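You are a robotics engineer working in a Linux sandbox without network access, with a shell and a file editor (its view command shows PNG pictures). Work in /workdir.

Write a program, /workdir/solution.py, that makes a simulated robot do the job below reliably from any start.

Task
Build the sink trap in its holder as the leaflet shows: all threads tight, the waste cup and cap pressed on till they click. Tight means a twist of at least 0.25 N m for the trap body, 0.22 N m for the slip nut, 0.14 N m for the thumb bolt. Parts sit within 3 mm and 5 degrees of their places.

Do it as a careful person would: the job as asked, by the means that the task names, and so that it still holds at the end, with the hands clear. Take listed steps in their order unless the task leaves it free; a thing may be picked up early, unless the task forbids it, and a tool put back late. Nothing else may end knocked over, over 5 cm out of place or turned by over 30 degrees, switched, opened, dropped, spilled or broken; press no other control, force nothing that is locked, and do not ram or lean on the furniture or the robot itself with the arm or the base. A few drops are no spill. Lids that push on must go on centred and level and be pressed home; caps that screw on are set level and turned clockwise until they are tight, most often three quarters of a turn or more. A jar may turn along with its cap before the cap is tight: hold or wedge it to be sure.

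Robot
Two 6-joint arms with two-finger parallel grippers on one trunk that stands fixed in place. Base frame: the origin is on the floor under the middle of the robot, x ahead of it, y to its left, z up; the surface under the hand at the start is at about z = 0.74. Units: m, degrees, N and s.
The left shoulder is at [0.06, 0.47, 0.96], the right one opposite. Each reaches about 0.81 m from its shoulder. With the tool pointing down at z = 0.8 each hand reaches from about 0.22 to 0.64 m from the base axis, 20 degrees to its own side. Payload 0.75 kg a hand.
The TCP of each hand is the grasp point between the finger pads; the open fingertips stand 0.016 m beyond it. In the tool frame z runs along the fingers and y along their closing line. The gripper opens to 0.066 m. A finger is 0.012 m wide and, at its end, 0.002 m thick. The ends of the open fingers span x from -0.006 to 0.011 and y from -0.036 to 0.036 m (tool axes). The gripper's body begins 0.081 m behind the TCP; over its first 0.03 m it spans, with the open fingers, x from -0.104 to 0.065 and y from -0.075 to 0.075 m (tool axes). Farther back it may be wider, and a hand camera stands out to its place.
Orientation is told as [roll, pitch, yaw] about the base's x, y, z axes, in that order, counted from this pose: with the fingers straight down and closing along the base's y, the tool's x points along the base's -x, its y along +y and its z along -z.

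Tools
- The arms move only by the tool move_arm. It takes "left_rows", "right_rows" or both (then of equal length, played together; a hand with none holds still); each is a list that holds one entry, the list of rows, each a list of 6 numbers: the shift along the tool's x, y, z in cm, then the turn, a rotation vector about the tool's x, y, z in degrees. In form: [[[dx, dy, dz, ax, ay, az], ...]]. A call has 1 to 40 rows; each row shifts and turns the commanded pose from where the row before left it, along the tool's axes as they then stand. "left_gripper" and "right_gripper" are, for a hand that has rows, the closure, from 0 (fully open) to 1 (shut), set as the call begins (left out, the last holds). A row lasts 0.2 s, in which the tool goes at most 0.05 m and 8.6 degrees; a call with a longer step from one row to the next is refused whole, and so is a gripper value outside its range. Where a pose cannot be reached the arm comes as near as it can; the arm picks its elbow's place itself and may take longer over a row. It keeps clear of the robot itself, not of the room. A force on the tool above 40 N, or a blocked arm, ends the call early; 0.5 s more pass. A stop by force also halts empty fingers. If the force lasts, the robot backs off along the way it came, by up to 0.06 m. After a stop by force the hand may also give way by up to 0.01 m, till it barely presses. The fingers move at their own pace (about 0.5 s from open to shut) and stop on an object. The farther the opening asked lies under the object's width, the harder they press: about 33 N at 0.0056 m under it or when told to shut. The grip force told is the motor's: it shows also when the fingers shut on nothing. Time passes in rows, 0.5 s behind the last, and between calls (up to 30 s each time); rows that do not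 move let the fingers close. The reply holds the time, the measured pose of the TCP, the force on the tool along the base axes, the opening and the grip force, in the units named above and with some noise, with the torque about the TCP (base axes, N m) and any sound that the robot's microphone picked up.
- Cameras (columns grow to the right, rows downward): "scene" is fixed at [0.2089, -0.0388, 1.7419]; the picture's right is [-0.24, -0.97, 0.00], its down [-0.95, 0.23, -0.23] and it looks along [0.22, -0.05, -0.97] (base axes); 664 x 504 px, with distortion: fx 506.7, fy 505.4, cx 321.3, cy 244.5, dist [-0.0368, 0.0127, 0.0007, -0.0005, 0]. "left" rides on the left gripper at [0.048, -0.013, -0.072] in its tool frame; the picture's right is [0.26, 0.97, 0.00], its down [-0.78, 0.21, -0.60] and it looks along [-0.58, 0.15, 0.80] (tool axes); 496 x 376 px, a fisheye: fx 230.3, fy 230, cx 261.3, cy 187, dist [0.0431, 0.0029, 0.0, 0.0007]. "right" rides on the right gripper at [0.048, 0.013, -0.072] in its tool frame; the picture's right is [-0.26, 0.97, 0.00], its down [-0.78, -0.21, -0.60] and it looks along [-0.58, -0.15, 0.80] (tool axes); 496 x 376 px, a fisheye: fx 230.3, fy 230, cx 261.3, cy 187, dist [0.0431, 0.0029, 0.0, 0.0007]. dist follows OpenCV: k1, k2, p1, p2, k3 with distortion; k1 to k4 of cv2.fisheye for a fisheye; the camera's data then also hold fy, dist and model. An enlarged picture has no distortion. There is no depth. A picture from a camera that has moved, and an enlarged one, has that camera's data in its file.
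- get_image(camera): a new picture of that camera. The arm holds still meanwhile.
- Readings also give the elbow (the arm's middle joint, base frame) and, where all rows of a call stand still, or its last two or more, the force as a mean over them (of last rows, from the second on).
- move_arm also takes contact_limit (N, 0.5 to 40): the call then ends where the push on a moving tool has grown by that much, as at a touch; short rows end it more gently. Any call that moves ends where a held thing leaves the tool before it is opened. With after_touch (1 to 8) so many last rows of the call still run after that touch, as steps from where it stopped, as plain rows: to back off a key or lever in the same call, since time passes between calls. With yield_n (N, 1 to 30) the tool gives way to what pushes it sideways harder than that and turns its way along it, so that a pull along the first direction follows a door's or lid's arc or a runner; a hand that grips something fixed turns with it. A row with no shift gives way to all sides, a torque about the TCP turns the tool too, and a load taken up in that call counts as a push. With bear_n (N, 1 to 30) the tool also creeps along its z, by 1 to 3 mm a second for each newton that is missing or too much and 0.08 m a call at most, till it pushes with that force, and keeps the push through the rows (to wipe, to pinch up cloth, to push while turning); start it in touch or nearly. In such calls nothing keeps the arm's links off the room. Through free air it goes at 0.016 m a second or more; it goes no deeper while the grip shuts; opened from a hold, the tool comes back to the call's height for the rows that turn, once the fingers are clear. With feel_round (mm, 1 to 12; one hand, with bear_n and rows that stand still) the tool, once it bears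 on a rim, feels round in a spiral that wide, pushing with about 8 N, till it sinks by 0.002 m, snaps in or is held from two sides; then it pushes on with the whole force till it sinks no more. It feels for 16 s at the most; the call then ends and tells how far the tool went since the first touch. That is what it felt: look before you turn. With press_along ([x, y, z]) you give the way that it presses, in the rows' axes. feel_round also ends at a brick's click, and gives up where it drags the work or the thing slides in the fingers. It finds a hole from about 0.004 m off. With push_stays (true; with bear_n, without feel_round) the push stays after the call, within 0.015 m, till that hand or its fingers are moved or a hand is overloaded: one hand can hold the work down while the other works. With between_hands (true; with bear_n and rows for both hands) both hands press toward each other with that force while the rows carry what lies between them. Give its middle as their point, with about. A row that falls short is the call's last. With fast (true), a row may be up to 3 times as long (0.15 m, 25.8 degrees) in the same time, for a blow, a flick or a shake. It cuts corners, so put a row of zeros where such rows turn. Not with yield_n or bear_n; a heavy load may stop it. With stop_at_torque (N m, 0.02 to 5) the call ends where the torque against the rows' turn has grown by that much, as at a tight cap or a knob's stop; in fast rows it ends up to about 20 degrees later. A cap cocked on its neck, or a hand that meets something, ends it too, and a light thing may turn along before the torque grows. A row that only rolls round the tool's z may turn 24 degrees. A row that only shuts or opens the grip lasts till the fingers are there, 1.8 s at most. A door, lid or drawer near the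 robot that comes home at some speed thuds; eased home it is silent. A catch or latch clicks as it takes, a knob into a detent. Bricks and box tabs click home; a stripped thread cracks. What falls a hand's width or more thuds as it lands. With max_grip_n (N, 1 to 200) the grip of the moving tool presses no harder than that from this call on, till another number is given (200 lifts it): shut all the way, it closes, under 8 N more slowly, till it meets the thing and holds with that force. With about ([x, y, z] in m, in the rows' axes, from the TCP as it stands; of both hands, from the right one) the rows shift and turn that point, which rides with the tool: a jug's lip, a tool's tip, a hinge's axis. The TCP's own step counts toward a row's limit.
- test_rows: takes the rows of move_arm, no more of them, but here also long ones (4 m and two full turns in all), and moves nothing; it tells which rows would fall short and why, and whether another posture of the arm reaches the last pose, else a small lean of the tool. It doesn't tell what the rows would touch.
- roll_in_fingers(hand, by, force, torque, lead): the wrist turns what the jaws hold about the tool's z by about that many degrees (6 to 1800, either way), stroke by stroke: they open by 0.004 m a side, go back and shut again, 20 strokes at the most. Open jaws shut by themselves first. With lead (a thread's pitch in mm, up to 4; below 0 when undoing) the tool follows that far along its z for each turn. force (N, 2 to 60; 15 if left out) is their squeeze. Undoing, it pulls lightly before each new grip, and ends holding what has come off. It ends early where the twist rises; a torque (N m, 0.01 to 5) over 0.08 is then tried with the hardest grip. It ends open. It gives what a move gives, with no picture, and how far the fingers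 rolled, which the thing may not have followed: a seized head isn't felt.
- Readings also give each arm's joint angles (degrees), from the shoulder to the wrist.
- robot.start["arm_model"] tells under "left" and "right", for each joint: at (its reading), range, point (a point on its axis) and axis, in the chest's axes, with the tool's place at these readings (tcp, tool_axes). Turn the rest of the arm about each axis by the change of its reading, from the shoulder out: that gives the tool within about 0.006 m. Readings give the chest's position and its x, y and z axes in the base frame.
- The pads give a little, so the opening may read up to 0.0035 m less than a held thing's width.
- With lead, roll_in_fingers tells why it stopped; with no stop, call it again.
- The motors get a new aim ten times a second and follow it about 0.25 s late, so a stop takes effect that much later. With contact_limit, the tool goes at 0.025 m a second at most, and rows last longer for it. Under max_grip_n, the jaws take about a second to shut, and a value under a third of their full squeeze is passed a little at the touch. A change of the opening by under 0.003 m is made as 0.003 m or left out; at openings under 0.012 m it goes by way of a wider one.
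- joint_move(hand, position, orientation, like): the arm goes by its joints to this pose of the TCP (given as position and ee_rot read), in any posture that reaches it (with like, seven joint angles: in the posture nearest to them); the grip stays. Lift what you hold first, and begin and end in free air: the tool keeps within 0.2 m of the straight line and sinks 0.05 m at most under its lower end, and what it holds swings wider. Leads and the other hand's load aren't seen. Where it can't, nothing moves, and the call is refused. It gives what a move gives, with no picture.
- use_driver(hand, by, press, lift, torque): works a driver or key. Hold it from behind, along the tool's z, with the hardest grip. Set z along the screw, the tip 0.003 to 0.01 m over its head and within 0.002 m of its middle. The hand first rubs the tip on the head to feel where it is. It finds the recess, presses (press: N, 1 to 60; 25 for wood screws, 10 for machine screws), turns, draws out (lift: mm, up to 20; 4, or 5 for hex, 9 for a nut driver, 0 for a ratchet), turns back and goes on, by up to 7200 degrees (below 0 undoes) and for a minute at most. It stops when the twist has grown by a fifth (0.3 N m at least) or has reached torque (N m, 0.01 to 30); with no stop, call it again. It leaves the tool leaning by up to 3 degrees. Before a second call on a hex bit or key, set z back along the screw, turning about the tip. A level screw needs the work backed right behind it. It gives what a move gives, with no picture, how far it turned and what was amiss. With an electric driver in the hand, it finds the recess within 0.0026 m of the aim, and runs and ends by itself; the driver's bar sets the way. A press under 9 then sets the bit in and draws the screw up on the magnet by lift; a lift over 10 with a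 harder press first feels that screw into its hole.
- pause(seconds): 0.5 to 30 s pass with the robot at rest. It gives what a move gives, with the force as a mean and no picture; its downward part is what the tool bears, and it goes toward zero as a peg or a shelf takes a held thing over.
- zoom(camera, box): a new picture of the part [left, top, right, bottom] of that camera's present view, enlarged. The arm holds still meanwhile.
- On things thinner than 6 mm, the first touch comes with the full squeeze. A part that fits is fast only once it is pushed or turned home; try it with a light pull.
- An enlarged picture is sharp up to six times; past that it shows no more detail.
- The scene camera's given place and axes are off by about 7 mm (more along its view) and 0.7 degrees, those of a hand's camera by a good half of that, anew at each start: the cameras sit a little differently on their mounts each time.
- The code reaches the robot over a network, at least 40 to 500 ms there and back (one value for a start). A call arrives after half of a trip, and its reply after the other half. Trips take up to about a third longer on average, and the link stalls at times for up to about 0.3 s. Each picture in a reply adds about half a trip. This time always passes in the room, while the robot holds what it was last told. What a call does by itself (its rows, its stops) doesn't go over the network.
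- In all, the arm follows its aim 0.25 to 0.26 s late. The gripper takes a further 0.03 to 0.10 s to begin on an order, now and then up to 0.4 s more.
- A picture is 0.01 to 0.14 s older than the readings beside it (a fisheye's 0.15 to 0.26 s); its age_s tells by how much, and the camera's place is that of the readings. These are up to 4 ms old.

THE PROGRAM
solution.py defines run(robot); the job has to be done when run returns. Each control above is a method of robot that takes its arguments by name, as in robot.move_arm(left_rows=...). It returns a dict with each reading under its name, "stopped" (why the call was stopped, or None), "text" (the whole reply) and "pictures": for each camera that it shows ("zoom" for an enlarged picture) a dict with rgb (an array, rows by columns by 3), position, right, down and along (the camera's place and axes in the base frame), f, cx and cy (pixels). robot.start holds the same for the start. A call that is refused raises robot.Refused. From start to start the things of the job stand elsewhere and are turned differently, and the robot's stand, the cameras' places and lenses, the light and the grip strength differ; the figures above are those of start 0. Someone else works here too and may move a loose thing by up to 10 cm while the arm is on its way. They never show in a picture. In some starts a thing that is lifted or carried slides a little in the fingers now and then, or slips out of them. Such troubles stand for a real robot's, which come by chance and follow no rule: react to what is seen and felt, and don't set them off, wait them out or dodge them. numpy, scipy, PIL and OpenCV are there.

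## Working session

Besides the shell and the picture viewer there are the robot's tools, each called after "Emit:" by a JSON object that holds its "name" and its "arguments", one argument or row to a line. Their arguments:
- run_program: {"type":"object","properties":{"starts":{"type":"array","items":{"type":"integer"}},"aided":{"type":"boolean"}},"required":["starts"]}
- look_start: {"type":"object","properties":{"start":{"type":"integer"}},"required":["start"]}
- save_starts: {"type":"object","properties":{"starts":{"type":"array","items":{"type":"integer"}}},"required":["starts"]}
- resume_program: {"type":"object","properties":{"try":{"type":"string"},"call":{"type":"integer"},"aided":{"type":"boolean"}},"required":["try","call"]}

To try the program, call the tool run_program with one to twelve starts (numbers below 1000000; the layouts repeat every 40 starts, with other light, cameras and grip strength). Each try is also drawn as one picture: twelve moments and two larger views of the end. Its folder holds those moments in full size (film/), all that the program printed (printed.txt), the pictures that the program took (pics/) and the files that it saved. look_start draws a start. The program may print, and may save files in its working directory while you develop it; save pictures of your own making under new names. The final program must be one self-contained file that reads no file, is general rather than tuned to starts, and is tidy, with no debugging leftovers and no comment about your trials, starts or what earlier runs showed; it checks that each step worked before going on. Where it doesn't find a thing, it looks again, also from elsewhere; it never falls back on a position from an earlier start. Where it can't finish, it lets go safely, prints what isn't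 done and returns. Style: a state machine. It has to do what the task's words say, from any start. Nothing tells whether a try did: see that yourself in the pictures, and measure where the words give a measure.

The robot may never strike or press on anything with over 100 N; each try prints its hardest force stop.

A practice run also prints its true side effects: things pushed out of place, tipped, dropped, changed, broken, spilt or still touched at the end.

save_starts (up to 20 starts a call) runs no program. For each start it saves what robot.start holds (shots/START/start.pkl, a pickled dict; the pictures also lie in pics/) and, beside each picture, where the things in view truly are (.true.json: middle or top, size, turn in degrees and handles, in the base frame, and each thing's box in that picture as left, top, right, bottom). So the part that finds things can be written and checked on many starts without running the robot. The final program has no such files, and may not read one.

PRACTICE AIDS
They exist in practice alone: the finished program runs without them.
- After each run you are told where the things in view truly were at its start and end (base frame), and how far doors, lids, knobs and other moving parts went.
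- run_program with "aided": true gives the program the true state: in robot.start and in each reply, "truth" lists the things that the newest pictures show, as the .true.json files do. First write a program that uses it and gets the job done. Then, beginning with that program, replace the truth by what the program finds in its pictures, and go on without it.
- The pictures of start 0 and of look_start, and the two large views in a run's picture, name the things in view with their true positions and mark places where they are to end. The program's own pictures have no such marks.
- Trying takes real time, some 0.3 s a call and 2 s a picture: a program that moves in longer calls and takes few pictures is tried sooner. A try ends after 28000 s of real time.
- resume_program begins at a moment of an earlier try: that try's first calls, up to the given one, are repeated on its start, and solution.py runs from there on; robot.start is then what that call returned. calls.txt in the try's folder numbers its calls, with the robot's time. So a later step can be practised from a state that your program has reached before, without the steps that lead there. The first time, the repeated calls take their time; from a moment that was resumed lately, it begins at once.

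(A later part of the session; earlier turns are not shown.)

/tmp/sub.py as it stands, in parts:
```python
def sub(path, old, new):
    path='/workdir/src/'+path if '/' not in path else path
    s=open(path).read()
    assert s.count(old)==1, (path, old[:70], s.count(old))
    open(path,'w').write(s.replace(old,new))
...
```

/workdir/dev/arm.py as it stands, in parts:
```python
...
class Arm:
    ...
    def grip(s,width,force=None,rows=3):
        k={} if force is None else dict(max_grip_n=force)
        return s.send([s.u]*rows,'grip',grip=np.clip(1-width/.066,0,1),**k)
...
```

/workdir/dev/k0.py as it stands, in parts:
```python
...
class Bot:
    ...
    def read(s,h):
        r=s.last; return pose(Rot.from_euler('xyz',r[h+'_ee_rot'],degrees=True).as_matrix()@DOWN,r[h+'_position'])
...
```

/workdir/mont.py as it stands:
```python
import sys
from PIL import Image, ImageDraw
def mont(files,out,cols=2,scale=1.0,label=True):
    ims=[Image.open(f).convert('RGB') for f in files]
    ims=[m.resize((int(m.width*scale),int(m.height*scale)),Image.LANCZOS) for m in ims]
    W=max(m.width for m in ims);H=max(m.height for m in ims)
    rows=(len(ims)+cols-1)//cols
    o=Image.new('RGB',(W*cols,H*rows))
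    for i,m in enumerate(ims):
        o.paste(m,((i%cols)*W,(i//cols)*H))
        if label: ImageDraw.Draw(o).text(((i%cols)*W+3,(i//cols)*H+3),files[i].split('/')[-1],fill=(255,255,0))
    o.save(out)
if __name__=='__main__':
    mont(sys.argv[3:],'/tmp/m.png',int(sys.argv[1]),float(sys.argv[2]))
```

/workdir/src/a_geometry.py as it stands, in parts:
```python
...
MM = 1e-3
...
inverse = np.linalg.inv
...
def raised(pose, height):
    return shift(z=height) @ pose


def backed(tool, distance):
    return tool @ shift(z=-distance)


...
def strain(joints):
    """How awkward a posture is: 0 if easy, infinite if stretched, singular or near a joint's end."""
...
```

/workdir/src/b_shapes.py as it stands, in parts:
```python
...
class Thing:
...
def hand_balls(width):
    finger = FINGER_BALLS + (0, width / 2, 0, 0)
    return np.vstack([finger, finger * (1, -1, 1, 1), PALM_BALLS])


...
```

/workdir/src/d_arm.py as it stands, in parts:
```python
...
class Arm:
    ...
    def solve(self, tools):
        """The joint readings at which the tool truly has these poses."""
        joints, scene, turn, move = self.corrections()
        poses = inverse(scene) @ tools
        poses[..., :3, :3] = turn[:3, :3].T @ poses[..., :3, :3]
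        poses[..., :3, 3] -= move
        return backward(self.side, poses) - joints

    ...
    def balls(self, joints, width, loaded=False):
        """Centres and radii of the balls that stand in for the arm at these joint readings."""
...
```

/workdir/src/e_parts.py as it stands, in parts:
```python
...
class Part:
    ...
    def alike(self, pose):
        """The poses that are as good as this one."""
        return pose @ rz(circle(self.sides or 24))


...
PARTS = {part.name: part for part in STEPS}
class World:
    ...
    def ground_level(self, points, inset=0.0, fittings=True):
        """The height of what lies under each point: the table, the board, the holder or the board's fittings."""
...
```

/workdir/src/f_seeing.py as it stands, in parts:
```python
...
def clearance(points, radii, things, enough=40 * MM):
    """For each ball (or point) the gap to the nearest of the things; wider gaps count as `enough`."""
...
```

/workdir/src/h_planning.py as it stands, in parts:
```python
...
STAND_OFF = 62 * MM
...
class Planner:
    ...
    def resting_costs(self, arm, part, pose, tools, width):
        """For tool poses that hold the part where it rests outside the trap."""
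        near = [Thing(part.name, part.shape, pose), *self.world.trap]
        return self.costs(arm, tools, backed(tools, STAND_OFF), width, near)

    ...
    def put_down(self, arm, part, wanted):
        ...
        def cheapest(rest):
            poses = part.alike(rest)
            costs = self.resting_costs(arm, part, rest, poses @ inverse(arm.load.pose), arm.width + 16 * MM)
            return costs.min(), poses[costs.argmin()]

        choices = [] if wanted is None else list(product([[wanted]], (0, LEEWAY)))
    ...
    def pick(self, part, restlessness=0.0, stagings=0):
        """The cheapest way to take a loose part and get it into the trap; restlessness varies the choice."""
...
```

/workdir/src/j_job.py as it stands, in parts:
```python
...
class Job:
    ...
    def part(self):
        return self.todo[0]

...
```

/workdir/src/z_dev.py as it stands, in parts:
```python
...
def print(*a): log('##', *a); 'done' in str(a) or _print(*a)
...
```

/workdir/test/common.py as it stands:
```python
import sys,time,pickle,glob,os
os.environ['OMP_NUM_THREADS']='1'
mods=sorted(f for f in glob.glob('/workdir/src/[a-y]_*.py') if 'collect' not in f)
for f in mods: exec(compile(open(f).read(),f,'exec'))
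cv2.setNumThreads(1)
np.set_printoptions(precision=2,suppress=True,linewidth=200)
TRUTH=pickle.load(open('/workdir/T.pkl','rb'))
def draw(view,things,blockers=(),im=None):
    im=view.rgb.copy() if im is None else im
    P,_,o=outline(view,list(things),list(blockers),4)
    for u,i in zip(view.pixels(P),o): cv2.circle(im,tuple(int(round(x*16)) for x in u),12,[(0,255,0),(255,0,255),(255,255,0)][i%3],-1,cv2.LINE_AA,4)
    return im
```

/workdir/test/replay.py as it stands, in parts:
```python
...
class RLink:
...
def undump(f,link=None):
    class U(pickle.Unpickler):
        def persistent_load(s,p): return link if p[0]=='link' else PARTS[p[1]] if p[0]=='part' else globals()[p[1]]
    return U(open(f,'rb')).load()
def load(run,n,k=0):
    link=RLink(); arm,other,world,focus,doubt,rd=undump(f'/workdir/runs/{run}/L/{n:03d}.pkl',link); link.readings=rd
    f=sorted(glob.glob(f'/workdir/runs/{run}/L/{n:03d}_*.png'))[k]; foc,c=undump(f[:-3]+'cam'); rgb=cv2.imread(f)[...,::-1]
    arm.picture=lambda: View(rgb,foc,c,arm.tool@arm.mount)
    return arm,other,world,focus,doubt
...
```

```bash
cd /workdir && cat test/p31.py; ls runs/039_start217/L | head -80 | tr '\n' ' '; cat src/z_dev.py; cat /tmp/survey_all.txt | cut -c1-200
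```

```text
exec(open('/workdir/test/replay.py').read())
f=sorted(glob.glob('/workdir/runs/034_start31/L/job*.pkl'),key=lambda f:int(f.split('job')[1][:-4]))[-2]
link=RLink(); job,*rest=undump(f,link); print(f,rest)
link.readings=load('034_start31',int(sorted(glob.glob('/workdir/runs/034_start31/L/0??.pkl'))[-1][-7:-4]))[0].link.readings
w=job.world; P=job.planner; part=PARTS['trap body']; pose=w.loose[part.name].pose
print(pose, w.board.pose[:3,3], {k:v.pose[:3,3] for k,v in w.loose.items()})
for arm in job.hands.arms:
  for grip in part.grips:
    tools=pose@grasps(part,grip); j=arm.solve(tools); s=strain(j); pitch=(np.pi-tilt_of(tools))/DEG
    ok=np.flatnonzero(np.isfinite(j).all(1)&(pitch<80))
    c=P.resting_costs(arm,part,pose,tools,grip.opening)
    cr=P.crowding(*arm.balls(j[ok],grip.opening),[Thing(part.name,part.shape,pose)])
    sb=strain(arm.solve(backed(tools,STAND_OFF)))
    print(arm.side,grip.height,len(ok))
    for k,x in zip(ok,cr):
        if np.isfinite(x): print('  ',k,round(pitch[k]),(j[k]/DEG).round(),s[k].round(1),sb[k].round(1),x.round(1),c[k].round(1))
print('----')
hands=list(product(job.hands.arms,part.grips))
for arm,grip in hands:
    c=P.entering_costs(arm,part,grasps(part,grip),grip.width*MM)[1]; print(arm.side,grip.height,np.isfinite(c.min(0)).sum(),c.min(),c[0].min())
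rests=P.rests(part); print(len(rests),np.unique(np.array(rests)[::20,:3,3].round(2),axis=0))
001.pkl 001_0.cam 001_0.png 002.pkl 002_0.cam 002_0.png 003.pkl 003_0.cam 003_0.png 004.pkl 004_0.cam 004_0.png 005_0.cam 005_0.png 005l.pkl 006.pkl 006_0.cam 006_0.png 006l.pkl 007.pkl 007_0.cam 007_0.png 007l.pkl 008.pkl 008_0.cam 008_0.png 008l.pkl 009.pkl 009_0.cam 009_0.png 009l.pkl 010.pkl 010_0.cam 010_0.png 010l.pkl 011.pkl 011_0.cam 011_0.png 012.pkl 012_0.cam 012_0.png 013.pkl 013_0.cam 013_0.png 014_0.cam 014_0.png 014l.pkl 015.pkl 015_0.cam 015_0.png 015l.pkl 016.pkl 016_0.cam 016_0.png 016l.pkl 017.pkl 017_0.cam 017_0.png 017l.pkl 018.pkl 018_0.cam 018_0.png 019.pkl 019_0.cam 019_0.png 020.pkl 020_0.cam 020_0.png 021_0.cam 021_0.png 021l.pkl 022_0.cam 022_0.png 022l.pkl 023_0.cam 023_0.png 023l.pkl 024_0.cam 024_0.png 024l.pkl # ---- development logging (not part of the final program)
import pickle, time, os, io, sys, traceback
np.set_printoptions(precision=1, suppress=True, linewidth=220, sign=' ')
cv2.setNumThreads(1)
DEV = dict(calls=0, pics=0, looks=0, job=None, truth={})
_print = print
def log(*a):
    with open('out.txt', 'a') as f: f.write(' '.join(str(x) for x in a) + '\n')
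def print(*a): log('##', *a); 'done' in str(a) or _print(*a)
class _P(pickle.Pickler):
    def persistent_id(s, o):
        if isinstance(o, Link): return ('link', '')
        if isinstance(o, Part): return ('part', o.name)
        if isinstance(o, (Shape, type)):
            for k, v in globals().items():
                if v is o: return ('g', k)
def dump(o, f):
    with open(f, 'wb') as h: _P(h).dump(o)
def undump(f, link=None):
    class U(pickle.Unpickler):
        def persistent_load(s, p): return link if p[0] == 'link' else PARTS[p[1]] if p[0] == 'part' else globals()[p[1]]
    return U(open(f, 'rb')).load()
def wrap_(cls, name):
    def deco(fn):
        old = getattr(cls, name) if cls else globals()[name]
        new = lambda *a, **k: fn(old, *a, **k)
        new.__name__ = name
        setattr(cls, name, new) if cls else globals().__setitem__(name, new)
    return deco
def clock(): return round(DEV['job'].link.readings['clock'], 1)
@wrap_(Link, 'call')
def _(old, s, control, **k):
    DEV['calls'] += 1; n = len(s.sounds); r = old(s, control, **k)
    for t in r.get('truth') or []: DEV['truth'].setdefault(t['name'], [])
    for name in {t['name'] for t in r.get('truth') or []}: DEV['truth'][name] = [t for t in r['truth'] if t['name'] == name]
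    if s.sounds[n:]: log('   SOUND', DEV['calls'], s.sounds[n:])
    if r.get('stopped') or 'out of reach' in r['text']: log('   STOP', DEV['calls'], control, [l for l in r['text'].split('\n') if not l.startswith(('clock', 'left_', 'right_', 'chest'))])
    return r
def truth_err(w, thing):
    T = DEV['truth']; n = 'sealing ring' if 'ring' in thing.name else thing.name
    if n not in T or 'holder0' not in DEV: return ''
    m = apply(inverse(w.board.pose), apply(thing.pose, np.array([.0147 * (n == 'trap body'), 0, PARTS[thing.name].height / 2]))) + DEV['holder0']
    t = min(T[n], key=lambda t: norm(m - t['centre']))
    return f"err{(m - t['centre']) * 1e3} tilt {tilt_of(thing.pose) / DEG:.0f}/{t.get('tilt')}"
@wrap_(None, 'look')
def _(old, view, arm, other, world, focus=None, doubt=()):
    DEV['looks'] = n = DEV['pics']; t0 = time.process_time(); T0 = arm.tool; f0 = focus.pose if focus else None
    dump((arm, other, world, focus, doubt, {k: v for k, v in arm.link.readings.items() if k not in ('pictures', 'truth')}), f'L/{n:03d}.pkl')
    try: fit = old(view, arm, other, world, focus, doubt)
    except Setback: log(f'  look{n} FAILED'); sketch(n, DEV['view'], arm, other, world); raise
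    d = twist_between(T0, arm.tool); st = [t for t in (world.holder, *world.trap) if t is not focus]
    log(f'  look{n} {arm.side[0]} q{fit.quality():.2f} st{fit.quality(st):.2f} d{norm(d[:3]) / DEG:.1f}° {d[3:] * 1e3}', f'focus{fit.quality([focus]):.2f} {(focus.pose - f0)[:3, 3] * 1e3} {norm(twist_between(f0, focus.pose)[:3]) / DEG:.0f}° {truth_err(world, focus)}' if focus else 'top ' + truth_err(world, world.trap[-1]) if world.trap else '', f'{time.process_time() - t0:.1f}s')
    sketch(n, fit.view, arm, other, world); return fit
@wrap_(Arm, 'picture')
def _(old, s):
    v = DEV['view'] = old(s); DEV['pics'] += 1; cv2.imwrite(f"L/{DEV['pics']:03d}_0.png", v.rgb[..., ::-1]); dump((v.focal, v.centre), f"L/{DEV['pics']:03d}_0.cam"); return v
def sketch(n, view, arm, other, world):
    im = view.rgb.copy(); things = [world.board, world.holder, *world.trap, *world.loose.values()] + ([arm.carried()] if arm.load else [])
    P, _, o = outline(view, things, [arm.gripper(), other.gripper()], 5)
    for u, i in zip(view.pixels(P), o): cv2.circle(im, tuple(int(round(x * 16)) for x in u), 12, [(0, 255, 0), (255, 0, 255), (255, 255, 0)][i % 3], -1, cv2.LINE_AA, 4)
    cv2.imwrite(f'L/d{n}.jpg', im[..., ::-1])
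@wrap_(None, 'fit_load')
def _(old, view, arm, world):
    dump((arm, DEV['job'].hands.other(arm), world, None, (), {k: v for k, v in arm.link.readings.items() if k not in ('pictures', 'truth')}), f"L/{DEV['pics']:03d}l.pkl")
    p = arm.load.pose; q = old(view, arm, world); d = twist_between(p @ shift(z=0), arm.load.pose)
    log(f'   load{DEV["pics"]} q{q:.2f} w{arm.width * 1e3:.1f} {d[:3] / DEG} {d[3:] * 1e3} {truth_err(world, arm.carried())}'); sketch(f"{DEV['pics']}l", view, arm, DEV['job'].hands.other(arm), world); return q
@wrap_(Arm, 'glide')
def _(old, s, goal, *a, **k):
    old(s, goal, *a, **k); log(f'    glide#{DEV["calls"]} z{(s.pad[2] - BOARD_TOP) * 1e3:.1f} {(s.pad - apply(goal, PAD)) * 1e3} {norm(twist_between(s.tool, goal)[:3]) / DEG:.1f}° F{np.array(s.reading("ft_force"))}')
@wrap_(Arm, 'travel')
def _(old, s, stops, **k):
    old(s, stops, **k); log(f'    travel#{DEV["calls"]} {s.side[0]} {len(stops)} to{np.degrees(stops[-1]).round()} off{np.degrees(s.joints - stops[-1])}')
@wrap_(Arm, 'squeeze')
def _(old, s, *a, **k):
    old(s, *a, **k); log(f'    squeeze#{DEV["calls"]} w{s.width * 1e3:.1f} gf{s.reading("grip_force")}')
@wrap_(Arm, 'push_down')
def _(old, s, force, **k):
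    old(s, force, **k); log(f'    push#{DEV["calls"]} {force} pad{(s.pad - DEV["job"].world.axis()[:3, 3]) * 1e3} F{np.array(s.reading("ft_force"))} w{s.width * 1e3:.1f}')
@wrap_(Hands, 'run_down')
def _(old, s, part, progress, turn):
    old(s, part, progress, turn); t = DEV['truth'].get(part.name, [{}])[0]
    log(f'   stroke#{DEV["calls"]} t{clock()} turned {progress.turned / DEG:.0f} Mz', ' '.join(DEV.pop('mz', [])), 'truth', t.get('yaw'), t.get('centre', [0] * 3)[2])
@wrap_(Arm, 'follow')
def _(old, s, path, free=True, wrench=None, **k):
    old(s, path, free, wrench, **k)
    if wrench is not None: DEV.setdefault('mz', []).append(f'{s.twist_felt * 100:.0f}' + (f"@{DEV['truth'].get(DEV['job'].part.name, [{}])[0].get('yaw', 0):.0f}" if DEV['job'].part.name == 'thumb bolt' and DEV['job'].progress.turned > 28 else ''))
@wrap_(Planner, 'pick')
def _(old, s, part, *a):
    k = old(s, part, *a); h = inverse(k.pose) @ k.tool
    log(f'  pick {k.arm.side} {(np.pi - tilt_of(h)) / DEG:.0f}{"f" * int(h[2, 0] > 0)} cost {k.cost:.1f} at {k.pose[:3, 3] * 1e3} tilt {tilt_of(k.pose) / DEG:.0f}', '' if k.rest is None else f'rest {k.rest[:3, 3] * 1e3} {tilt_of(k.rest) / DEG:.0f}'); return k
@wrap_(Hands, 'tighten')
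def _(old, s, part, sw, progress):
    log(f'  sweep {sw.arm.side} {sw.pitch / DEG:.0f} {sw.flip / DEG:.0f} start {sw.start / DEG:.0f} span {sw.span / DEG:.0f} cost {sw.cost:.1f}'); return old(s, part, sw, progress)
@wrap_(Part, 'sits_right')
def _(old, s, pose, level):
    r = old(s, pose, level); log(f'  sits {r} {pose[:3, 3] * 1e3} level {level * 1e3:.1f} tilt {tilt_of(pose) / DEG:.1f}'); return r
@wrap_(None, 'stitched_view')
def _(old, *a):
    v = old(*a); dump((v.rgb, v.focal, v.centre, v.pose), f'L/scene{DEV["calls"]}.pkl'); return v
def state_(name):
    @wrap_(Job, name)
    def _(old, s):
        if name in ('plan', 'screw', 'insert', 'recover', 'inspect'): dump((s, DEV['calls'], DEV['looks'], DEV['pics'], DEV.get('holder0'), name), f'L/job{DEV["calls"]}.pkl')
        if (len(STEPS) - len(s.todo) >= STOP_AFTER) or time.time() - DEV['t0'] > 60 * MINUTES: log('DEV STOP'); return None
        log(f'{name} [{s.part.name if s.todo else ""}] call {DEV["calls"]} t{clock()} real {time.time() - DEV["t0"]:.0f} cpu {time.process_time():.0f}')
        try: r = old(s)
        except Setback: raise
        except Exception: log(traceback.format_exc()); raise
        if name == 'survey':
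            for p in s.todo: log('   ', p.name, truth_err(s.world, s.world.loose[p.name]) if p.name in s.world.loose else 'MISSING')
        return r
for n in 'prepare survey search plan take look_around stage insert inspect screw press centre tick_off recover finish give_up'.split(): state_(n)
def run(robot):
    os.makedirs('L', exist_ok=True); DEV['t0'] = time.time()
    if RESUME:
        link = Link(robot); job, DEV['calls'], DEV['looks'], DEV['pics'], h0, name = undump(RESUME, link); DEV['job'] = job
        if h0 is not None: DEV['holder0'] = h0
        return job.run(getattr(job, name))
    for t in robot.start.get('truth') or []:
        DEV['truth'].setdefault(t['name'], []).append(t)
        if t['name'] == 'trap holder': DEV['holder0'] = np.array([t['centre'][0], t['centre'][1], BOARD_TOP])
    job = DEV['job'] = Job(robot); job.run(job.prepare)
    log('END', clock(), 'real', round(time.time() - DEV['t0']))
030_start0/ 2.2+22.2s worst 2.4 again -0.02 [-0.    0.76]  red washer [-0. -0.  3.] tilt 8/0;
030_start7/ 2.2+29.0s worst 1.0 again 0.00 [0.01 0.01] 
031_start41 1.8+30.6s worst 1.5 again 0.00 [-0.04  0.07]  red washer [-1. -0.  2.] tilt 9/0;
031_start42 1.7+20.2s worst 1.1 again 0.00 [ 0.01 -0.01]  red washer [-0.  0.  3.] tilt 7/0;
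031_start43 2.0+21.6s worst 1.3 again 0.00 [0.   0.01]  red washer [-1. -0.  5.] tilt 14/15; slip nut [-2. -0.  2.] tilt 0/14;
031_start45 1.7+23.8s worst 1.4 again -0.00 [ 0.02 -0.01]  slip nut [-2. -0.  3.] tilt 0/12;
031_start46 1.7+23.4s worst 1.6 again -0.00 [-0.   -0.04]  red washer [-0. -2.  4.] tilt 20/18;
031_start48 1.7+20.1s worst 1.4 again -0.00 [ 0.02 -0.01]  upper sealing ring [ -0. 250.   0.] tilt 0/0; MISSING waste cap;
031_start49 1.7+20.5s worst 1.5 again -0.00 [ 0.02 -0.02] 
031_start50 2.0+23.6s worst 1.6 again 0.00 [-0.   -0.04]  red washer [-1. -2.  6.] tilt 22/15;
031_start58 1.8+26.3s worst 1.3 again -0.00 [0. 0.]  tube foot [-0.1   0.29  0.01] top [-0.1   0.38  0.01]
031_start61 1.9+17.0s worst 2.5 again 0.00 [-0.   -0.02] 
031_start62 2.3+29.7s worst 1.8 again 0.02 [-0.13  0.08] 
031_start71 2.0+24.0s worst 2.2 again -0.00 [ 0.   -0.01] 
036_start1/ 1.8+41.6s worst 2.7 again -0.00 [0.   0.01] 
036_start10 1.8+19.9s worst 2.0 again 0.00 [ 0. -0.] 
036_start14 1.9+23.9s worst 1.0 again 0.00 [ 0.01 -0.02]  tube foot [-0.15  0.28  0.01] top [-0.15  0.38  0.01] waste cap [-0. -2.  5.] tilt 8/16;
036_start18 1.8+24.5s worst 3.5 again 0.00 [0.01 0.  ]  tube foot [-0.1   0.29  0.01] top [-0.1   0.38  0.01]
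036_start19 1.8+22.4s worst 2.5 again -0.00 [ 0.02 -0.02]  tube foot [-0.12  0.29  0.01] top [-0.12  0.38  0.01] red washer [-1.  0.  3.] tilt 0/14;
036_start2/ 1.9+22.0s worst 1.0 again -0.01 [-0.01  0.02]  red washer [-0.  0.  3.] tilt 8/0; waste cap [-1.  1.  6.] tilt 16/17;
036_start21 2.3+30.3s worst 1.0 again 0.00 [ 0.01 -0.  ] 
036_start25 1.7+22.1s worst 0.8 again -0.00 [ 0.02 -0.04]  tube foot [-0.02  0.28  0.01] top [-0.02  0.38  0.01]
036_start27 1.7+24.0s worst 1.3 again -0.00 [ 0. -0.]  red washer [-0.  0.  4.] tilt 15/0;
036_start31 2.2+30.1s worst 3.3 again -0.01 [-0.05  0.02] 
036_start36 1.8+24.7s worst 1.2 again 0.00 [0. 0.]  slip nut [-2.  0.  2.] tilt 0/14;
036_start6/ 1.8+22.4s worst 1.2 again 0.00 [ 0.01 -0.01]  red washer [-1.  0.  4.] tilt 10/18;
```

```bash
cd /workdir && cat src/d_arm.py
```

```text
# -------------------------------------------------------------------------------------------- arms

FULL_OPENING = 0.066
JOINT_STIFFNESS = np.array([145, 190, 270, 30, 130, 15])  # N m per radian of lag behind the aim
# Each joint lags behind its aim by: a bias, a share of its gravity torque, and friction the way it moves.
LAG_GUESS = DEG * np.array([(0, 0, 0.14), (-0.4, -0.125, 1.02), (-0.15, 0, 0.38),
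                            (-0.05, -0.3, 0.17), (-0.1, -0.1, 0.14), (0, 0, 0.12)])
LAG_DOUBT = DEG * np.array([(0.15, 0, 0.02), (0.3, 0.03, 0.05), (0.2, 0.03, 0.04),
                            (0.2, 0.3, 0.03), (0.2, 0.2, 0.03), (0.2, 0, 0.03)])
LAG_NOISE = DEG * np.array([0.08, 0.13, 0.2, 0.25, 0.15, 0.3])
# The hand is off from its readings by: joint offsets, a twist of the whole scene, and a local rest.
SCENE_PIVOT = np.array([0.5, -0.05, BOARD_TOP])
OFFSET_DOUBT = np.r_[DEG * np.array([1, 1.5, 2, 3, 2.5, 2.5]), DEG * np.array([0.1, 0.1, 0.6]),
                     MM * np.array([10, 10, 2]), [0.4 * DEG] * 3, [1.5 * MM] * 3]
HAND_BOX = (70, 0, 450, 260)
FINGER_BOX = (130, 80, 390, 300)


class Link:
    """The calls to the robot, with its newest readings and the sounds that it reported."""

    def __init__(self, robot):
        self.robot, self.readings, self.sounds = robot, robot.start, []
        self.gains = {camera: white_balance(picture["rgb"]) for camera, picture in robot.start["pictures"].items()}

    def call(self, control, **arguments):
        try:
            reply = getattr(self.robot, control)(**arguments)
        except self.robot.Refused as refusal:
            raise Setback(f"{control} was refused: {refusal}") from None
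        if "left_position" in reply:
            self.readings = reply
        self.sounds += [line for line in reply["text"].splitlines() if line.startswith("heard")]
        return reply

    def zoom(self, camera, box):
        reply = self.call("zoom", camera=camera, box=[float(edge) for edge in box])
        return View.of(reply["pictures"]["zoom"], self.gains[camera])


class Arm:
    """One soft arm. It learns how far its joints lag, and from pictures where its hand truly is."""

    def __init__(self, link, side):
        self.link, self.side = link, side
        self.aim = self.joints
        self.lag_model = LAG_GUESS.copy()
        self.lag_spread = np.array([np.diag(doubt ** 2) for doubt in LAG_DOUBT])
        self.offsets = np.zeros(18)
        self.offset_spread = np.diag(OFFSET_DOUBT ** 2)
        self.last_seen_at = self.joints
        self.mount = inverse(self.told_pose) @ View.of(link.robot.start["pictures"][side]).pose
        self.calibrated = self.has_bearings = False
        self.load = None  # the Thing in the hand, with its pose in the tool frame

    # What the readings say

    def reading(self, name):
        return self.link.readings[f"{self.side}_{name}"]

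    @property
    def width(self):
        return self.reading("width")

    @property
    def told_pose(self):
        roll, pitch, yaw = np.radians(self.reading("ee_rot"))
        return shift(*self.reading("position")) @ rz(yaw) @ ry(pitch) @ rx(roll) @ POINTING_DOWN

    @property
    def joints(self):
        """The joint readings, with the digits that rounding took restored from the told pose."""
        coarse = np.radians(np.delete(self.reading("joint angles"), 2)) * JOINT_SIGNS[self.side]
        rest = np.nan_to_num(wrap(backward(self.side, self.told_pose) - coarse))
        return coarse + np.clip(rest, -0.06 * DEG, 0.06 * DEG)

    @property
    def twist_felt(self):
        """The torque on the hand about the upright through its pad."""
        arm = self.told_pose[:3, :3] @ PAD
        return (self.reading("ft_torque") - np.cross(arm, self.reading("ft_force")))[2]

    # Where the hand truly is

    def corrections(self):
        """The joint offsets, the turn and the shift that the true tool has beyond them."""
        joints, scene, local = self.offsets.reshape(3, 6)
        return joints, twisted(np.eye(4), scene, SCENE_PIVOT), twisted(np.eye(4), local * (1, 1, 1, 0, 0, 0)), local[3:]

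    def tool_at(self, readings):
        """The tool's true poses at these joint readings."""
        joints, scene, turn, move = self.corrections()
        poses = forward(self.side, readings + joints)
        poses[..., :3, :3] = turn[:3, :3] @ poses[..., :3, :3]
        poses[..., :3, 3] += move
        return scene @ poses

    @property
    def tool(self):
        return self.tool_at(self.joints)

    @property
    def pad(self):
        return apply(self.tool, PAD)

    def solve(self, tools):
        """The joint readings at which the tool truly has these poses."""
        joints, scene, turn, move = self.corrections()
        poses = inverse(scene) @ tools
        poses[..., :3, :3] = turn[:3, :3].T @ poses[..., :3, :3]
        poses[..., :3, 3] -= move
        return backward(self.side, poses) - joints

    def camera_doubt(self):
        """How the camera's pose hangs on the offsets, whose spread grows with the way since the last look."""
        way = abs(self.joints - self.last_seen_at)
        self.last_seen_at = self.joints
        drift = np.r_[(0.006 * way) ** 2, np.zeros(6), OFFSET_DOUBT[12:] ** 2 * min(1.0, 0.05 + way.sum() / 2)]
        self.offset_spread += np.diag(drift)
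        eye = (self.tool @ self.mount)[:3, 3]
        slopes = np.c_[jacobian(self.side, self.joints + self.offsets[:6], eye),
                       lever(eye - SCENE_PIVOT), lever(eye - self.tool[:3, 3])]
        return slopes, slopes @ self.offset_spread @ slopes.T

    def correct(self, camera, spread, slopes, doubt):
        """Kalman update with the camera pose that a picture gave and the spread that it left."""
        gain = self.offset_spread @ slopes.T @ inverse(doubt)
        self.offsets += gain @ twist_between(self.tool @ self.mount, camera)
        self.offset_spread -= gain @ (doubt - spread) @ gain.T
        self.offsets[12:] += twist_between(self.tool, camera @ inverse(self.mount))

    def lose_bearings(self):
        self.offset_spread += np.diag(OFFSET_DOUBT ** 2) / 4
        self.has_bearings = False

    def calibrate(self):
        """Finds out how the camera sits on the hand, by the open fingers in its picture."""
        mount = finger_mount(self.link.zoom(self.side, FINGER_BOX), self.mount, self.width)
        if mount is not None:
            self.mount, self.calibrated = mount, True

    def picture(self):
        view = self.link.zoom(self.side, HAND_BOX)
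        view.pose = self.tool @ self.mount
        return view

    def gripper(self):
        return Thing("gripper", gripper_shape(self.width), self.tool)

    def carried(self):
        return Thing(self.load.name, self.load.shape, self.tool @ self.load.pose)

    def balls(self, joints, width, loaded=False):
        """Centres and radii of the balls that stand in for the arm at these joint readings."""
        riding = hand_balls(width)
        if loaded and self.load:
            skin = apply(self.load.pose, self.load.shape.skin[::5])
            riding = np.vstack([riding, np.c_[skin, np.zeros(len(skin))]])
        links = link_balls(self.side, joints)
        centres = np.concatenate([apply(self.tool_at(joints), riding[:, :3]), links], -2)
        return centres, np.r_[riding[:, 3], np.full(links.shape[-2], LINK_RADIUS)]

    def body(self, joints=None):
        return Thing("arm", Balls(*self.balls(self.joints if joints is None else joints, self.width)), np.eye(4))

    # Motion

    def lag_terms(self, joints, ways):
        return np.stack(np.broadcast_arrays(1.0, gravity_torques(self.side, joints), ways), -1)

    def aim_for(self, joints, ways=0.0):
        """What to command so that the joints come to these angles, moving the given ways."""
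        return joints + (self.lag_terms(joints, ways) * self.lag_model).sum(-1)

    def learn_lag(self, terms, lag, usable):
        for j in np.flatnonzero(usable):
            spread = self.lag_spread[j]
            variance = terms[j] @ spread @ terms[j] + LAG_NOISE[j] ** 2
            gain, limit = spread @ terms[j] / variance, 2 * np.sqrt(variance)
            self.lag_model[j] += gain * np.clip(lag[j] - terms[j] @ self.lag_model[j], -limit, limit)
            spread -= np.outer(gain, terms[j] @ spread)

    def jump(self, joints):
        """Goes by the robot's own joint move, after which its commanded pose is known again."""
        aim = self.aim_for(joints)
        pose = forward(self.side, aim)
        turn = pose @ POINTING_DOWN
        angles = np.arctan2(turn[2, 1], turn[2, 2]), -np.arcsin(turn[2, 0]), np.arctan2(turn[1, 0], turn[0, 0])
        self.aim = self.aim_for(self.joints)
        reply = self.link.call(
            "joint_move", hand=self.side, position=pose[:3, 3].tolist(), orientation=np.degrees(angles).tolist(),
            like=np.insert(np.degrees(aim * JOINT_SIGNS[self.side]), 2, 0).tolist())
        if reply["stopped"]:
            self.aim = self.aim_for(self.joints)
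            raise Setback(f"the {self.side} arm was stopped: {reply['stopped']}")
        self.aim = aim

    def rows_through(self, aims):
        poses = forward(self.side, np.vstack([self.aim, aims]))
        steps = inverse(poses[:-1]) @ poses[1:]
        return np.array([twist_between(np.eye(4), step) for step in steps])[:, (3, 4, 5, 0, 1, 2)] * np.repeat(
            (100, 1 / DEG), 3)

    def send(self, aims, opening=None, force=None):
        """Commands joint aims, one row each unless a step is too long. Opening and force set the grip."""
        rows = self.rows_through(aims)
        counts = np.ceil(np.maximum(norm(rows[:, :3]) / 4.6, norm(rows[:, 3:]) / 8.25) + 1e-6).astype(int)
        knots = np.vstack([self.aim, aims])
        aims = np.vstack([np.linspace(a, b, count + 1)[1:] for a, b, count in zip(knots, knots[1:], counts)])
        options = {} if opening is None else {f"{self.side}_gripper": float(np.clip(1 - opening / FULL_OPENING, 0, 1))}
        if force is not None:
            options["max_grip_n"] = force
        for first in range(0, len(aims), 40):
            batch = aims[first:first + 40]
            options[f"{self.side}_rows"] = [self.rows_through(batch).round(5).tolist()]
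            reply = self.link.call("move_arm", **options)
            self.aim = batch[-1]
            if reply["stopped"] or "out of reach" in reply["text"]:
                self.jump(self.joints)
                raise Setback(f"the {self.side} arm was stopped: {reply['stopped'] or 'out of reach'}")

    def follow(self, path, free=True, wrench=None, **grip):
        """Runs along a joint path. A free move teaches the lag; a wrench is kept up all the way."""
        start = self.joints
        steps = np.diff(path, axis=0, prepend=start[None])
        if not (np.isfinite(path).all() and path[:, 4].min() > 9 * DEG and abs(steps).max() < 45 * DEG
                and abs(path[:, (3, 5)]).max() < 173 * DEG):
            raise Setback(f"the {self.side} arm cannot follow its path")
        ways, end = np.clip(steps / (0.05 * DEG), -1, 1), path[-1]
        aims = self.aim_for(path, ways)
        if wrench is None:
            self.send([*aims, aims[-1], aims[-1], self.aim_for(end)], **grip)
        else:
            aims += [self.give_for(joints, wrench) for joints in path]
            self.send([*aims, aims[-1]], **grip)
        self.lag_spread[:, 0, 0] += (0.01 * DEG) ** 2 + (0.003 * (end - start)) ** 2
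        if free and wrench is None:
            one_way = np.cumprod(steps[::-1] * ways[-1] > 0, 0)
            moved = (((self.joints - start) * ways[-1] > 0.03 * DEG) | (abs(end - self.joints) > 0.1 * DEG)
                     | (abs((steps[::-1] * one_way).sum(0)) > DEG))
            self.learn_lag(self.lag_terms(end, ways[-1]), aims[-1] - self.joints, moved & (abs(ways[-1]) == 1))

    def give_for(self, joints, wrench):
        """How much farther to aim so that the pad exerts this torque and force."""
        return jacobian(self.side, joints, apply(forward(self.side, joints), PAD)).T @ wrench / JOINT_STIFFNESS

    def travel(self, stops, **grip):
        """Goes in straight joint lines through the stops, easing in and out."""
        stops = np.vstack([self.joints, stops])
        marks = np.r_[0, np.cumsum(abs(np.diff(stops, axis=0)).max(1) + 1e-6)]
        count = int(marks[-1] / (5 * DEG)) + 3
        along = marks[-1] * (1 - np.cos(np.pi * np.arange(1, count + 1) / count)) / 2
        along = np.union1d(along, marks[1:-1])
        self.follow(np.array([np.interp(along, marks, angles) for angles in stops.T]).T, **grip)

    def glide(self, goal, step=8 * MM, **options):
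        """Moves the tool in a straight line."""
        start = self.tool
        twist = twist_between(start, goal)
        count = int(max(norm(twist[3:]) / step, norm(twist[:3]) / (4 * DEG))) + 1
        self.follow(self.solve(np.array([twisted(start, twist * (k + 1) / count) for k in range(count)])), **options)

    def miss(self, goal):
        """How far the pad or the load's foot is off; height counts half, and a turn counts at a finger's length."""
        point = self.load.pose[:3, 3] if self.load else PAD
        offset = apply(self.tool, point) - apply(goal, point)
        return max(norm(offset * (1, 1, 0.5)), norm(twist_between(self.tool, goal)[:3]) * 0.06)

    def settle(self, goal, tolerance, tries=5, **options):
        """Repeats a move until the sticking joints have come close enough."""
        for _ in range(tries):
            if self.miss(goal) < tolerance:
                break
            self.glide(goal, **options)

    def squeeze(self, opening, force=200, rows=4):
        self.send([self.aim] * rows, opening=opening, force=force)

    def push_down(self, force, rows=3):
        """Presses straight down with about this force and keeps pressing."""
        aim = self.aim_for(self.joints) + self.give_for(self.joints, np.r_[0, 0, 0, -force * UP])
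        self.send([*np.linspace(self.aim, aim, 4)[1:], *[aim] * rows])

    def let_go(self, opening):
        """Takes the push off and opens the fingers."""
        self.send([self.aim_for(self.joints)] * 3, opening=opening, force=200)
```

```bash
cd /workdir && cat test/replay.py; cat > test/p217.py <<'E'
exec(open('/workdir/test/replay.py').read())
link=RLink(); job,*rest=undump('/workdir/runs/039_start217/L/job89.pkl',link); print(rest)
st=undump('/workdir/runs/039_start217/L/021l.pkl',link); link.readings=st[-1]
w=job.world; P=job.planner; part=PARTS['trap body']; arm=job.pick.arm
print(arm.load.pose, inverse(arm.load.pose)[:3,3]*1e3, (inverse(job.pick.pose)@job.pick.tool)[:3,3]*1e3)
print('planned', (inverse(job.pick.pose)@job.pick.tool).round(3)); print('held', inverse(arm.load.pose).round(3))
print('width',arm.width, job.pick.grip.opening)
for h in (0,3,9,21):
    rest=raised(job.pick.rest,h*MM)
    tools=part.alike(rest)@inverse(arm.load.pose)
    j=arm.solve(tools); c,r=arm.balls(j,arm.width+16*MM)
    near=[Thing(part.name,part.shape,rest)]
    cl=clearance(c,r,near); g=c[...,2]-r-w.ground_level(c.reshape(-1,3))
    print(h, strain(j), 'part clearance',((cl-0.3*r+0.5*MM).min()*1e3), np.argmin(cl-0.3*r), 'ground',(g-0.3*r+.5*MM).min()*1e3, P.resting_costs(arm,part,rest,tools,arm.width+16*MM))
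print(np.round(hand_balls(arm.width+16*MM)*1e3,1))
E
python3 test/p217.py; python3 mont.py 2 1 runs/039_start217/L/d20.jpg runs/039_start217/L/d21l.jpg runs/039_start217/L/d22l.jpg runs/039_start217/L/d23l.jpg
```

```text
exec(open('/workdir/test/common.py').read())
class RLink:
    def __init__(s): s.readings=None; s.sounds=[]
def undump(f,link=None):
    class U(pickle.Unpickler):
        def persistent_load(s,p): return link if p[0]=='link' else PARTS[p[1]] if p[0]=='part' else globals()[p[1]]
    return U(open(f,'rb')).load()
def load(run,n,k=0):
    link=RLink(); arm,other,world,focus,doubt,rd=undump(f'/workdir/runs/{run}/L/{n:03d}.pkl',link); link.readings=rd
    f=sorted(glob.glob(f'/workdir/runs/{run}/L/{n:03d}_*.png'))[k]; foc,c=undump(f[:-3]+'cam'); rgb=cv2.imread(f)[...,::-1]
    arm.picture=lambda: View(rgb,foc,c,arm.tool@arm.mount)
    return arm,other,world,focus,doubt
def big(view,things,blockers,centre,half=110,z=3,spacing=3):
    u=view.pixels(centre); x0,y0=(u-half).astype(int); M=np.array([[z,0,-z*x0+(z-1)/2],[0,z,-z*y0+(z-1)/2]],float)
    im=cv2.warpAffine(view.rgb,M,(2*half*z,2*half*z),flags=cv2.INTER_CUBIC)
    P,_,o=outline(view,list(things),list(blockers),spacing)
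    for p,i in zip(view.pixels(P),o): cv2.circle(im,tuple(int(round(x*16)) for x in M@np.r_[p,1]),16,[(0,200,0),(255,0,255),(255,128,0)][i%3],-1,cv2.LINE_AA,4)
    return im
def save(ims,cols=2):
    ims=list(ims)+[ims[0]*0]*(-len(ims)%cols)
    cv2.imwrite('/tmp/m.png',np.vstack([np.hstack(ims[i:i+cols]) for i in range(0,len(ims),cols)])[...,::-1])
def relook(run,n,k=0):
    arm,other,world,focus,doubt=load(run,n,k)
    for t in world.trap:
        if t.name=='waste cup': world.levels[t.name]=.1715
    return look(arm.picture(),arm,other,world,focus,doubt),arm,other,world,focus
[89, 20, 21, array([ 0.45, -0.07,  0.75]), 'recover']
[[ 0.02 -0.24 -0.97  0.01]
 [ 0.94 -0.33  0.1  -0.  ]
 [-0.35 -0.91  0.22  0.01]
 [ 0.    0.    0.    1.  ]] [3.6  8.95 6.59] [ 3.22 12.02  6.46]
planned [[-0.04  0.97 -0.26  0.  ]
 [-0.17 -0.26 -0.95  0.01]
 [-0.98  0.    0.17  0.01]
 [ 0.    0.    0.    1.  ]]
held [[ 0.02  0.94 -0.35  0.  ]
 [-0.24 -0.33 -0.91  0.01]
 [-0.97  0.1   0.22  0.01]
 [ 0.    0.    0.    1.  ]]
width 0.0564 0.066
0 [0.] part clearance -1.5777053443878915 6 ground 0.9703206947552774 [inf]
3 [0.] part clearance -1.5777053443878568 6 ground 3.9703206947551695 [inf]
9 [0.] part clearance -1.5777053443878464 6 ground 9.970320694755285 [inf]
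21 [0.] part clearance -1.5777053443879852 6 ground 21.970320694755298 [inf]
[[  -1.    36.7   16.     0. ]
 [   8.    36.7   16.     0. ]
 [  -1.    39.2   16.     0. ]
 [   8.    39.2   16.     0. ]
 [  -1.    40.7    5.     3.5]
 [   8.    40.7    5.     3.5]
 [  -3.5   43.7   -7.     5.5]
 [  11.    43.7   -7.     5.5]
 [  -7.    48.2  -23.     8.5]
 [  14.    48.2  -23.     8.5]
 [ -11.    54.2  -43.    13. ]
 [  18.    54.2  -43.    13. ]
 [  -8.    55.2  -66.    15. ]
 [  15.    55.2  -66.    15. ]
 [  -1.   -36.7   16.     0. ]
 [   8.   -36.7   16.     0. ]
 [  -1.   -39.2   16.     0. ]
 [   8.   -39.2   16.     0. ]
 [  -1.   -40.7    5.     3.5]
 [   8.   -40.7    5.     3.5]
 [  -3.5  -43.7   -7.     5.5]
 [  11.   -43.7   -7.     5.5]
 [  -7.   -48.2  -23.     8.5]
 [  14.   -48.2  -23.     8.5]
 [ -11.   -54.2  -43.    13. ]
 [  18.   -54.2  -43.    13. ]
 [  -8.   -55.2  -66.    15. ]
 [  15.   -55.2  -66.    15. ]
 [  -8.   -58.   -97.    26. ]
 [  -8.   -20.   -97.    26. ]
 [  -8.    20.   -97.    26. ]
 [  -8.    58.   -97.    26. ]
 [  10.   -58.   -97.    26. ]
 [  10.   -20.   -97.    26. ]
 [  10.    20.   -97.    26. ]
 [  10.    58.   -97.    26. ]
 [ -88.   -10.   -96.    26. ]
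 [ -88.   -10.  -124.    26. ]
 [ -88.    10.   -96.    26. ]
 [ -88.    10.  -124.    26. ]
 [ -52.   -10.   -96.    26. ]
 [ -52.   -10.  -124.    26. ]
 [ -52.    10.   -96.    26. ]
 [ -52.    10.  -124.    26. ]
 [  50.   -16.   -78.    22. ]
 [  50.   -16.  -102.    22. ]
 [  50.    16.   -78.    22. ]
 [  50.    16.  -102.    22. ]
 [   0.     0.  -140.    46. ]
 [   0.     0.  -175.    46. ]
 [   0.     0.  -210.    46. ]]
```

View /tmp/m.png

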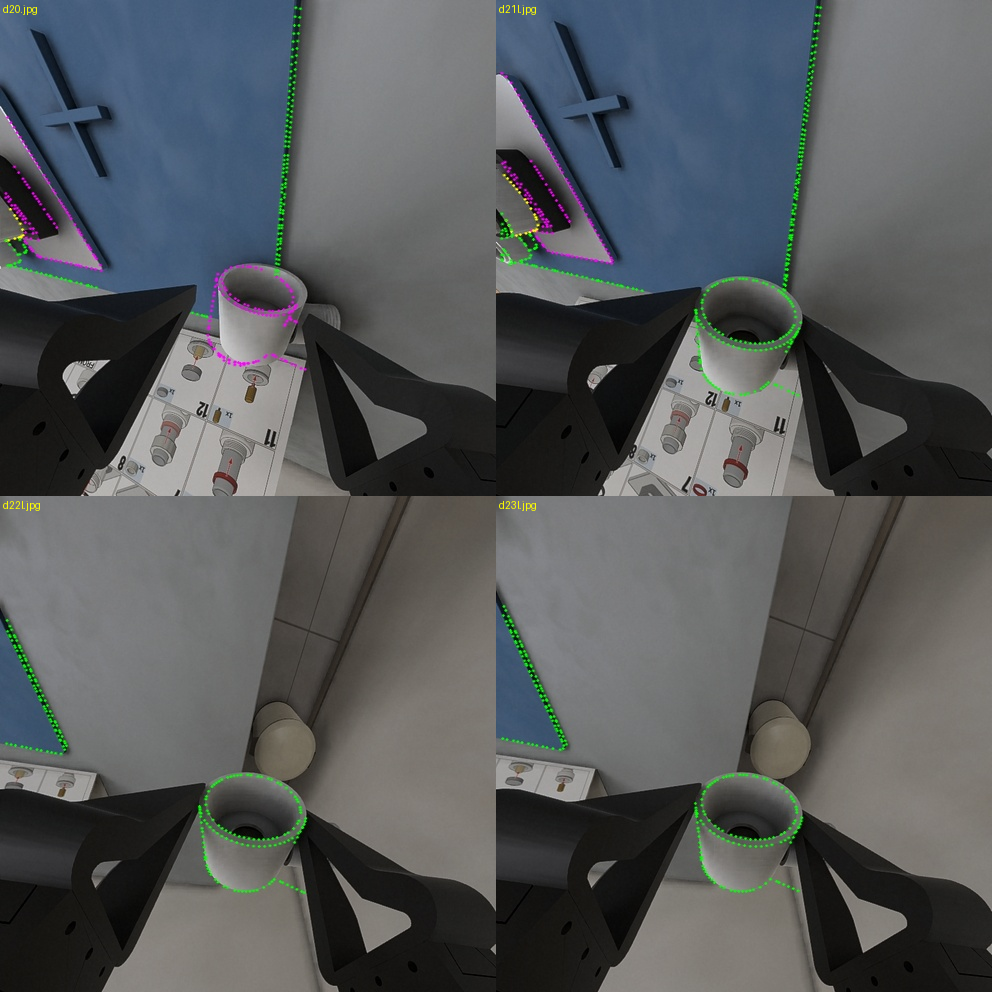

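```bash
cd /workdir && cat test/sub.py; cat > /tmp/e.py <<'E'
exec(open('/workdir/test/sub.py').read())
sub(H,'''            poses = part.alike(rest)
            costs = self.resting_costs(arm, part, rest, poses @ inverse(arm.load.pose), arm.width + 16 * MM)
''','''            poses = part.alike(rest)
            tools = poses @ inverse(arm.load.pose)
            costs = self.costs(arm, tools, backed(tools, STAND_OFF), arm.width + 16 * MM, self.world.trap)
''')
E
python3 /tmp/e.py; grep -n "look19\|look20 " runs/039_start217/out.txt; for s in 7 225 12 23 24; do echo "== $s"; grep -n "^##" runs/039_start$s/out.txt | grep -v ": done"; done
```

```text
def sub(path, old, new):
    path='/workdir/src/'+path if '/' not in path else path
    s=open(path).read()
    assert s.count(old)==1, (path, old[:70], s.count(old))
    open(path,'w').write(s.replace(old,new))
def between(path, a, b, new):
    path='/workdir/src/'+path
    s=open(path).read(); i=s.index(a); j=s.index(b,i+1) if b else len(s)
    open(path,'w').write(s[:i]+new+s[j:])
A,B,C,D,E,F,G,H,I,J,Z='a_geometry.py b_shapes.py c_vision.py d_arm.py e_parts.py f_seeing.py g_looking.py h_planning.py i_hands.py j_job.py z_dev.py'.split()
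106:  look19 l q0.78 st0.84 d0.1° [ 1.2  0.6 -0.6] focus0.58 [ 5.1  7.7 -2.5] 9° err[  4.  -11.2   4.8] tilt 86/90 0.9s
108:  look20 l q0.76 st0.87 d0.2° [-0.6  0.1  0.4] focus0.57 [ 1.5  2.4 -0.8] 2° err[ 5.6 -9.4  4.1] tilt 85/90 0.8s
== 7
102:## trap body: there is no place to put it down
119:## trap body: there is no place to put it down
135:## trap body: there is no place to put it down
151:## trap body: there is no place to put it down
168:## trap body: there is no place to put it down
184:## trap body: there is no place to put it down
200:## trap body: there is no place to put it down
217:## trap body: there is no place to put it down
816:## The sink trap is built.
== 225
220:## dip tube: it is not where it was
243:## dip tube: it is not where it was
265:## dip tube: it is not seen to sit right
286:## dip tube: it is not where it was
835:## The sink trap is built.
== 12
206:## dip tube: no hand can take it from where it lies
266:## red washer: it is not where it was
695:## The sink trap is built.
== 23
441:## waste cup: the right arm was stopped: stopped in row 6 (right hand): the held thing left the tool; the commanded pose is now the measured one
571:## thumb bolt: the right arm was stopped: stopped in row 1 (right hand): the held thing left the tool; the commanded pose is now the measured one
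590:## thumb bolt: the fingers closed to 0 mm on it
605:## thumb bolt: it is not seen to sit right
833:## The sink trap is built.
== 24
282:## red washer: the left arm was stopped: stopped in row 5 (left hand): the held thing left the tool; the commanded pose is now the measured one
537:## waste strainer: the right arm was stopped: stopped in row 5 (right hand): the held thing left the tool; the commanded pose is now the measured one
788:## The sink trap is built.
```

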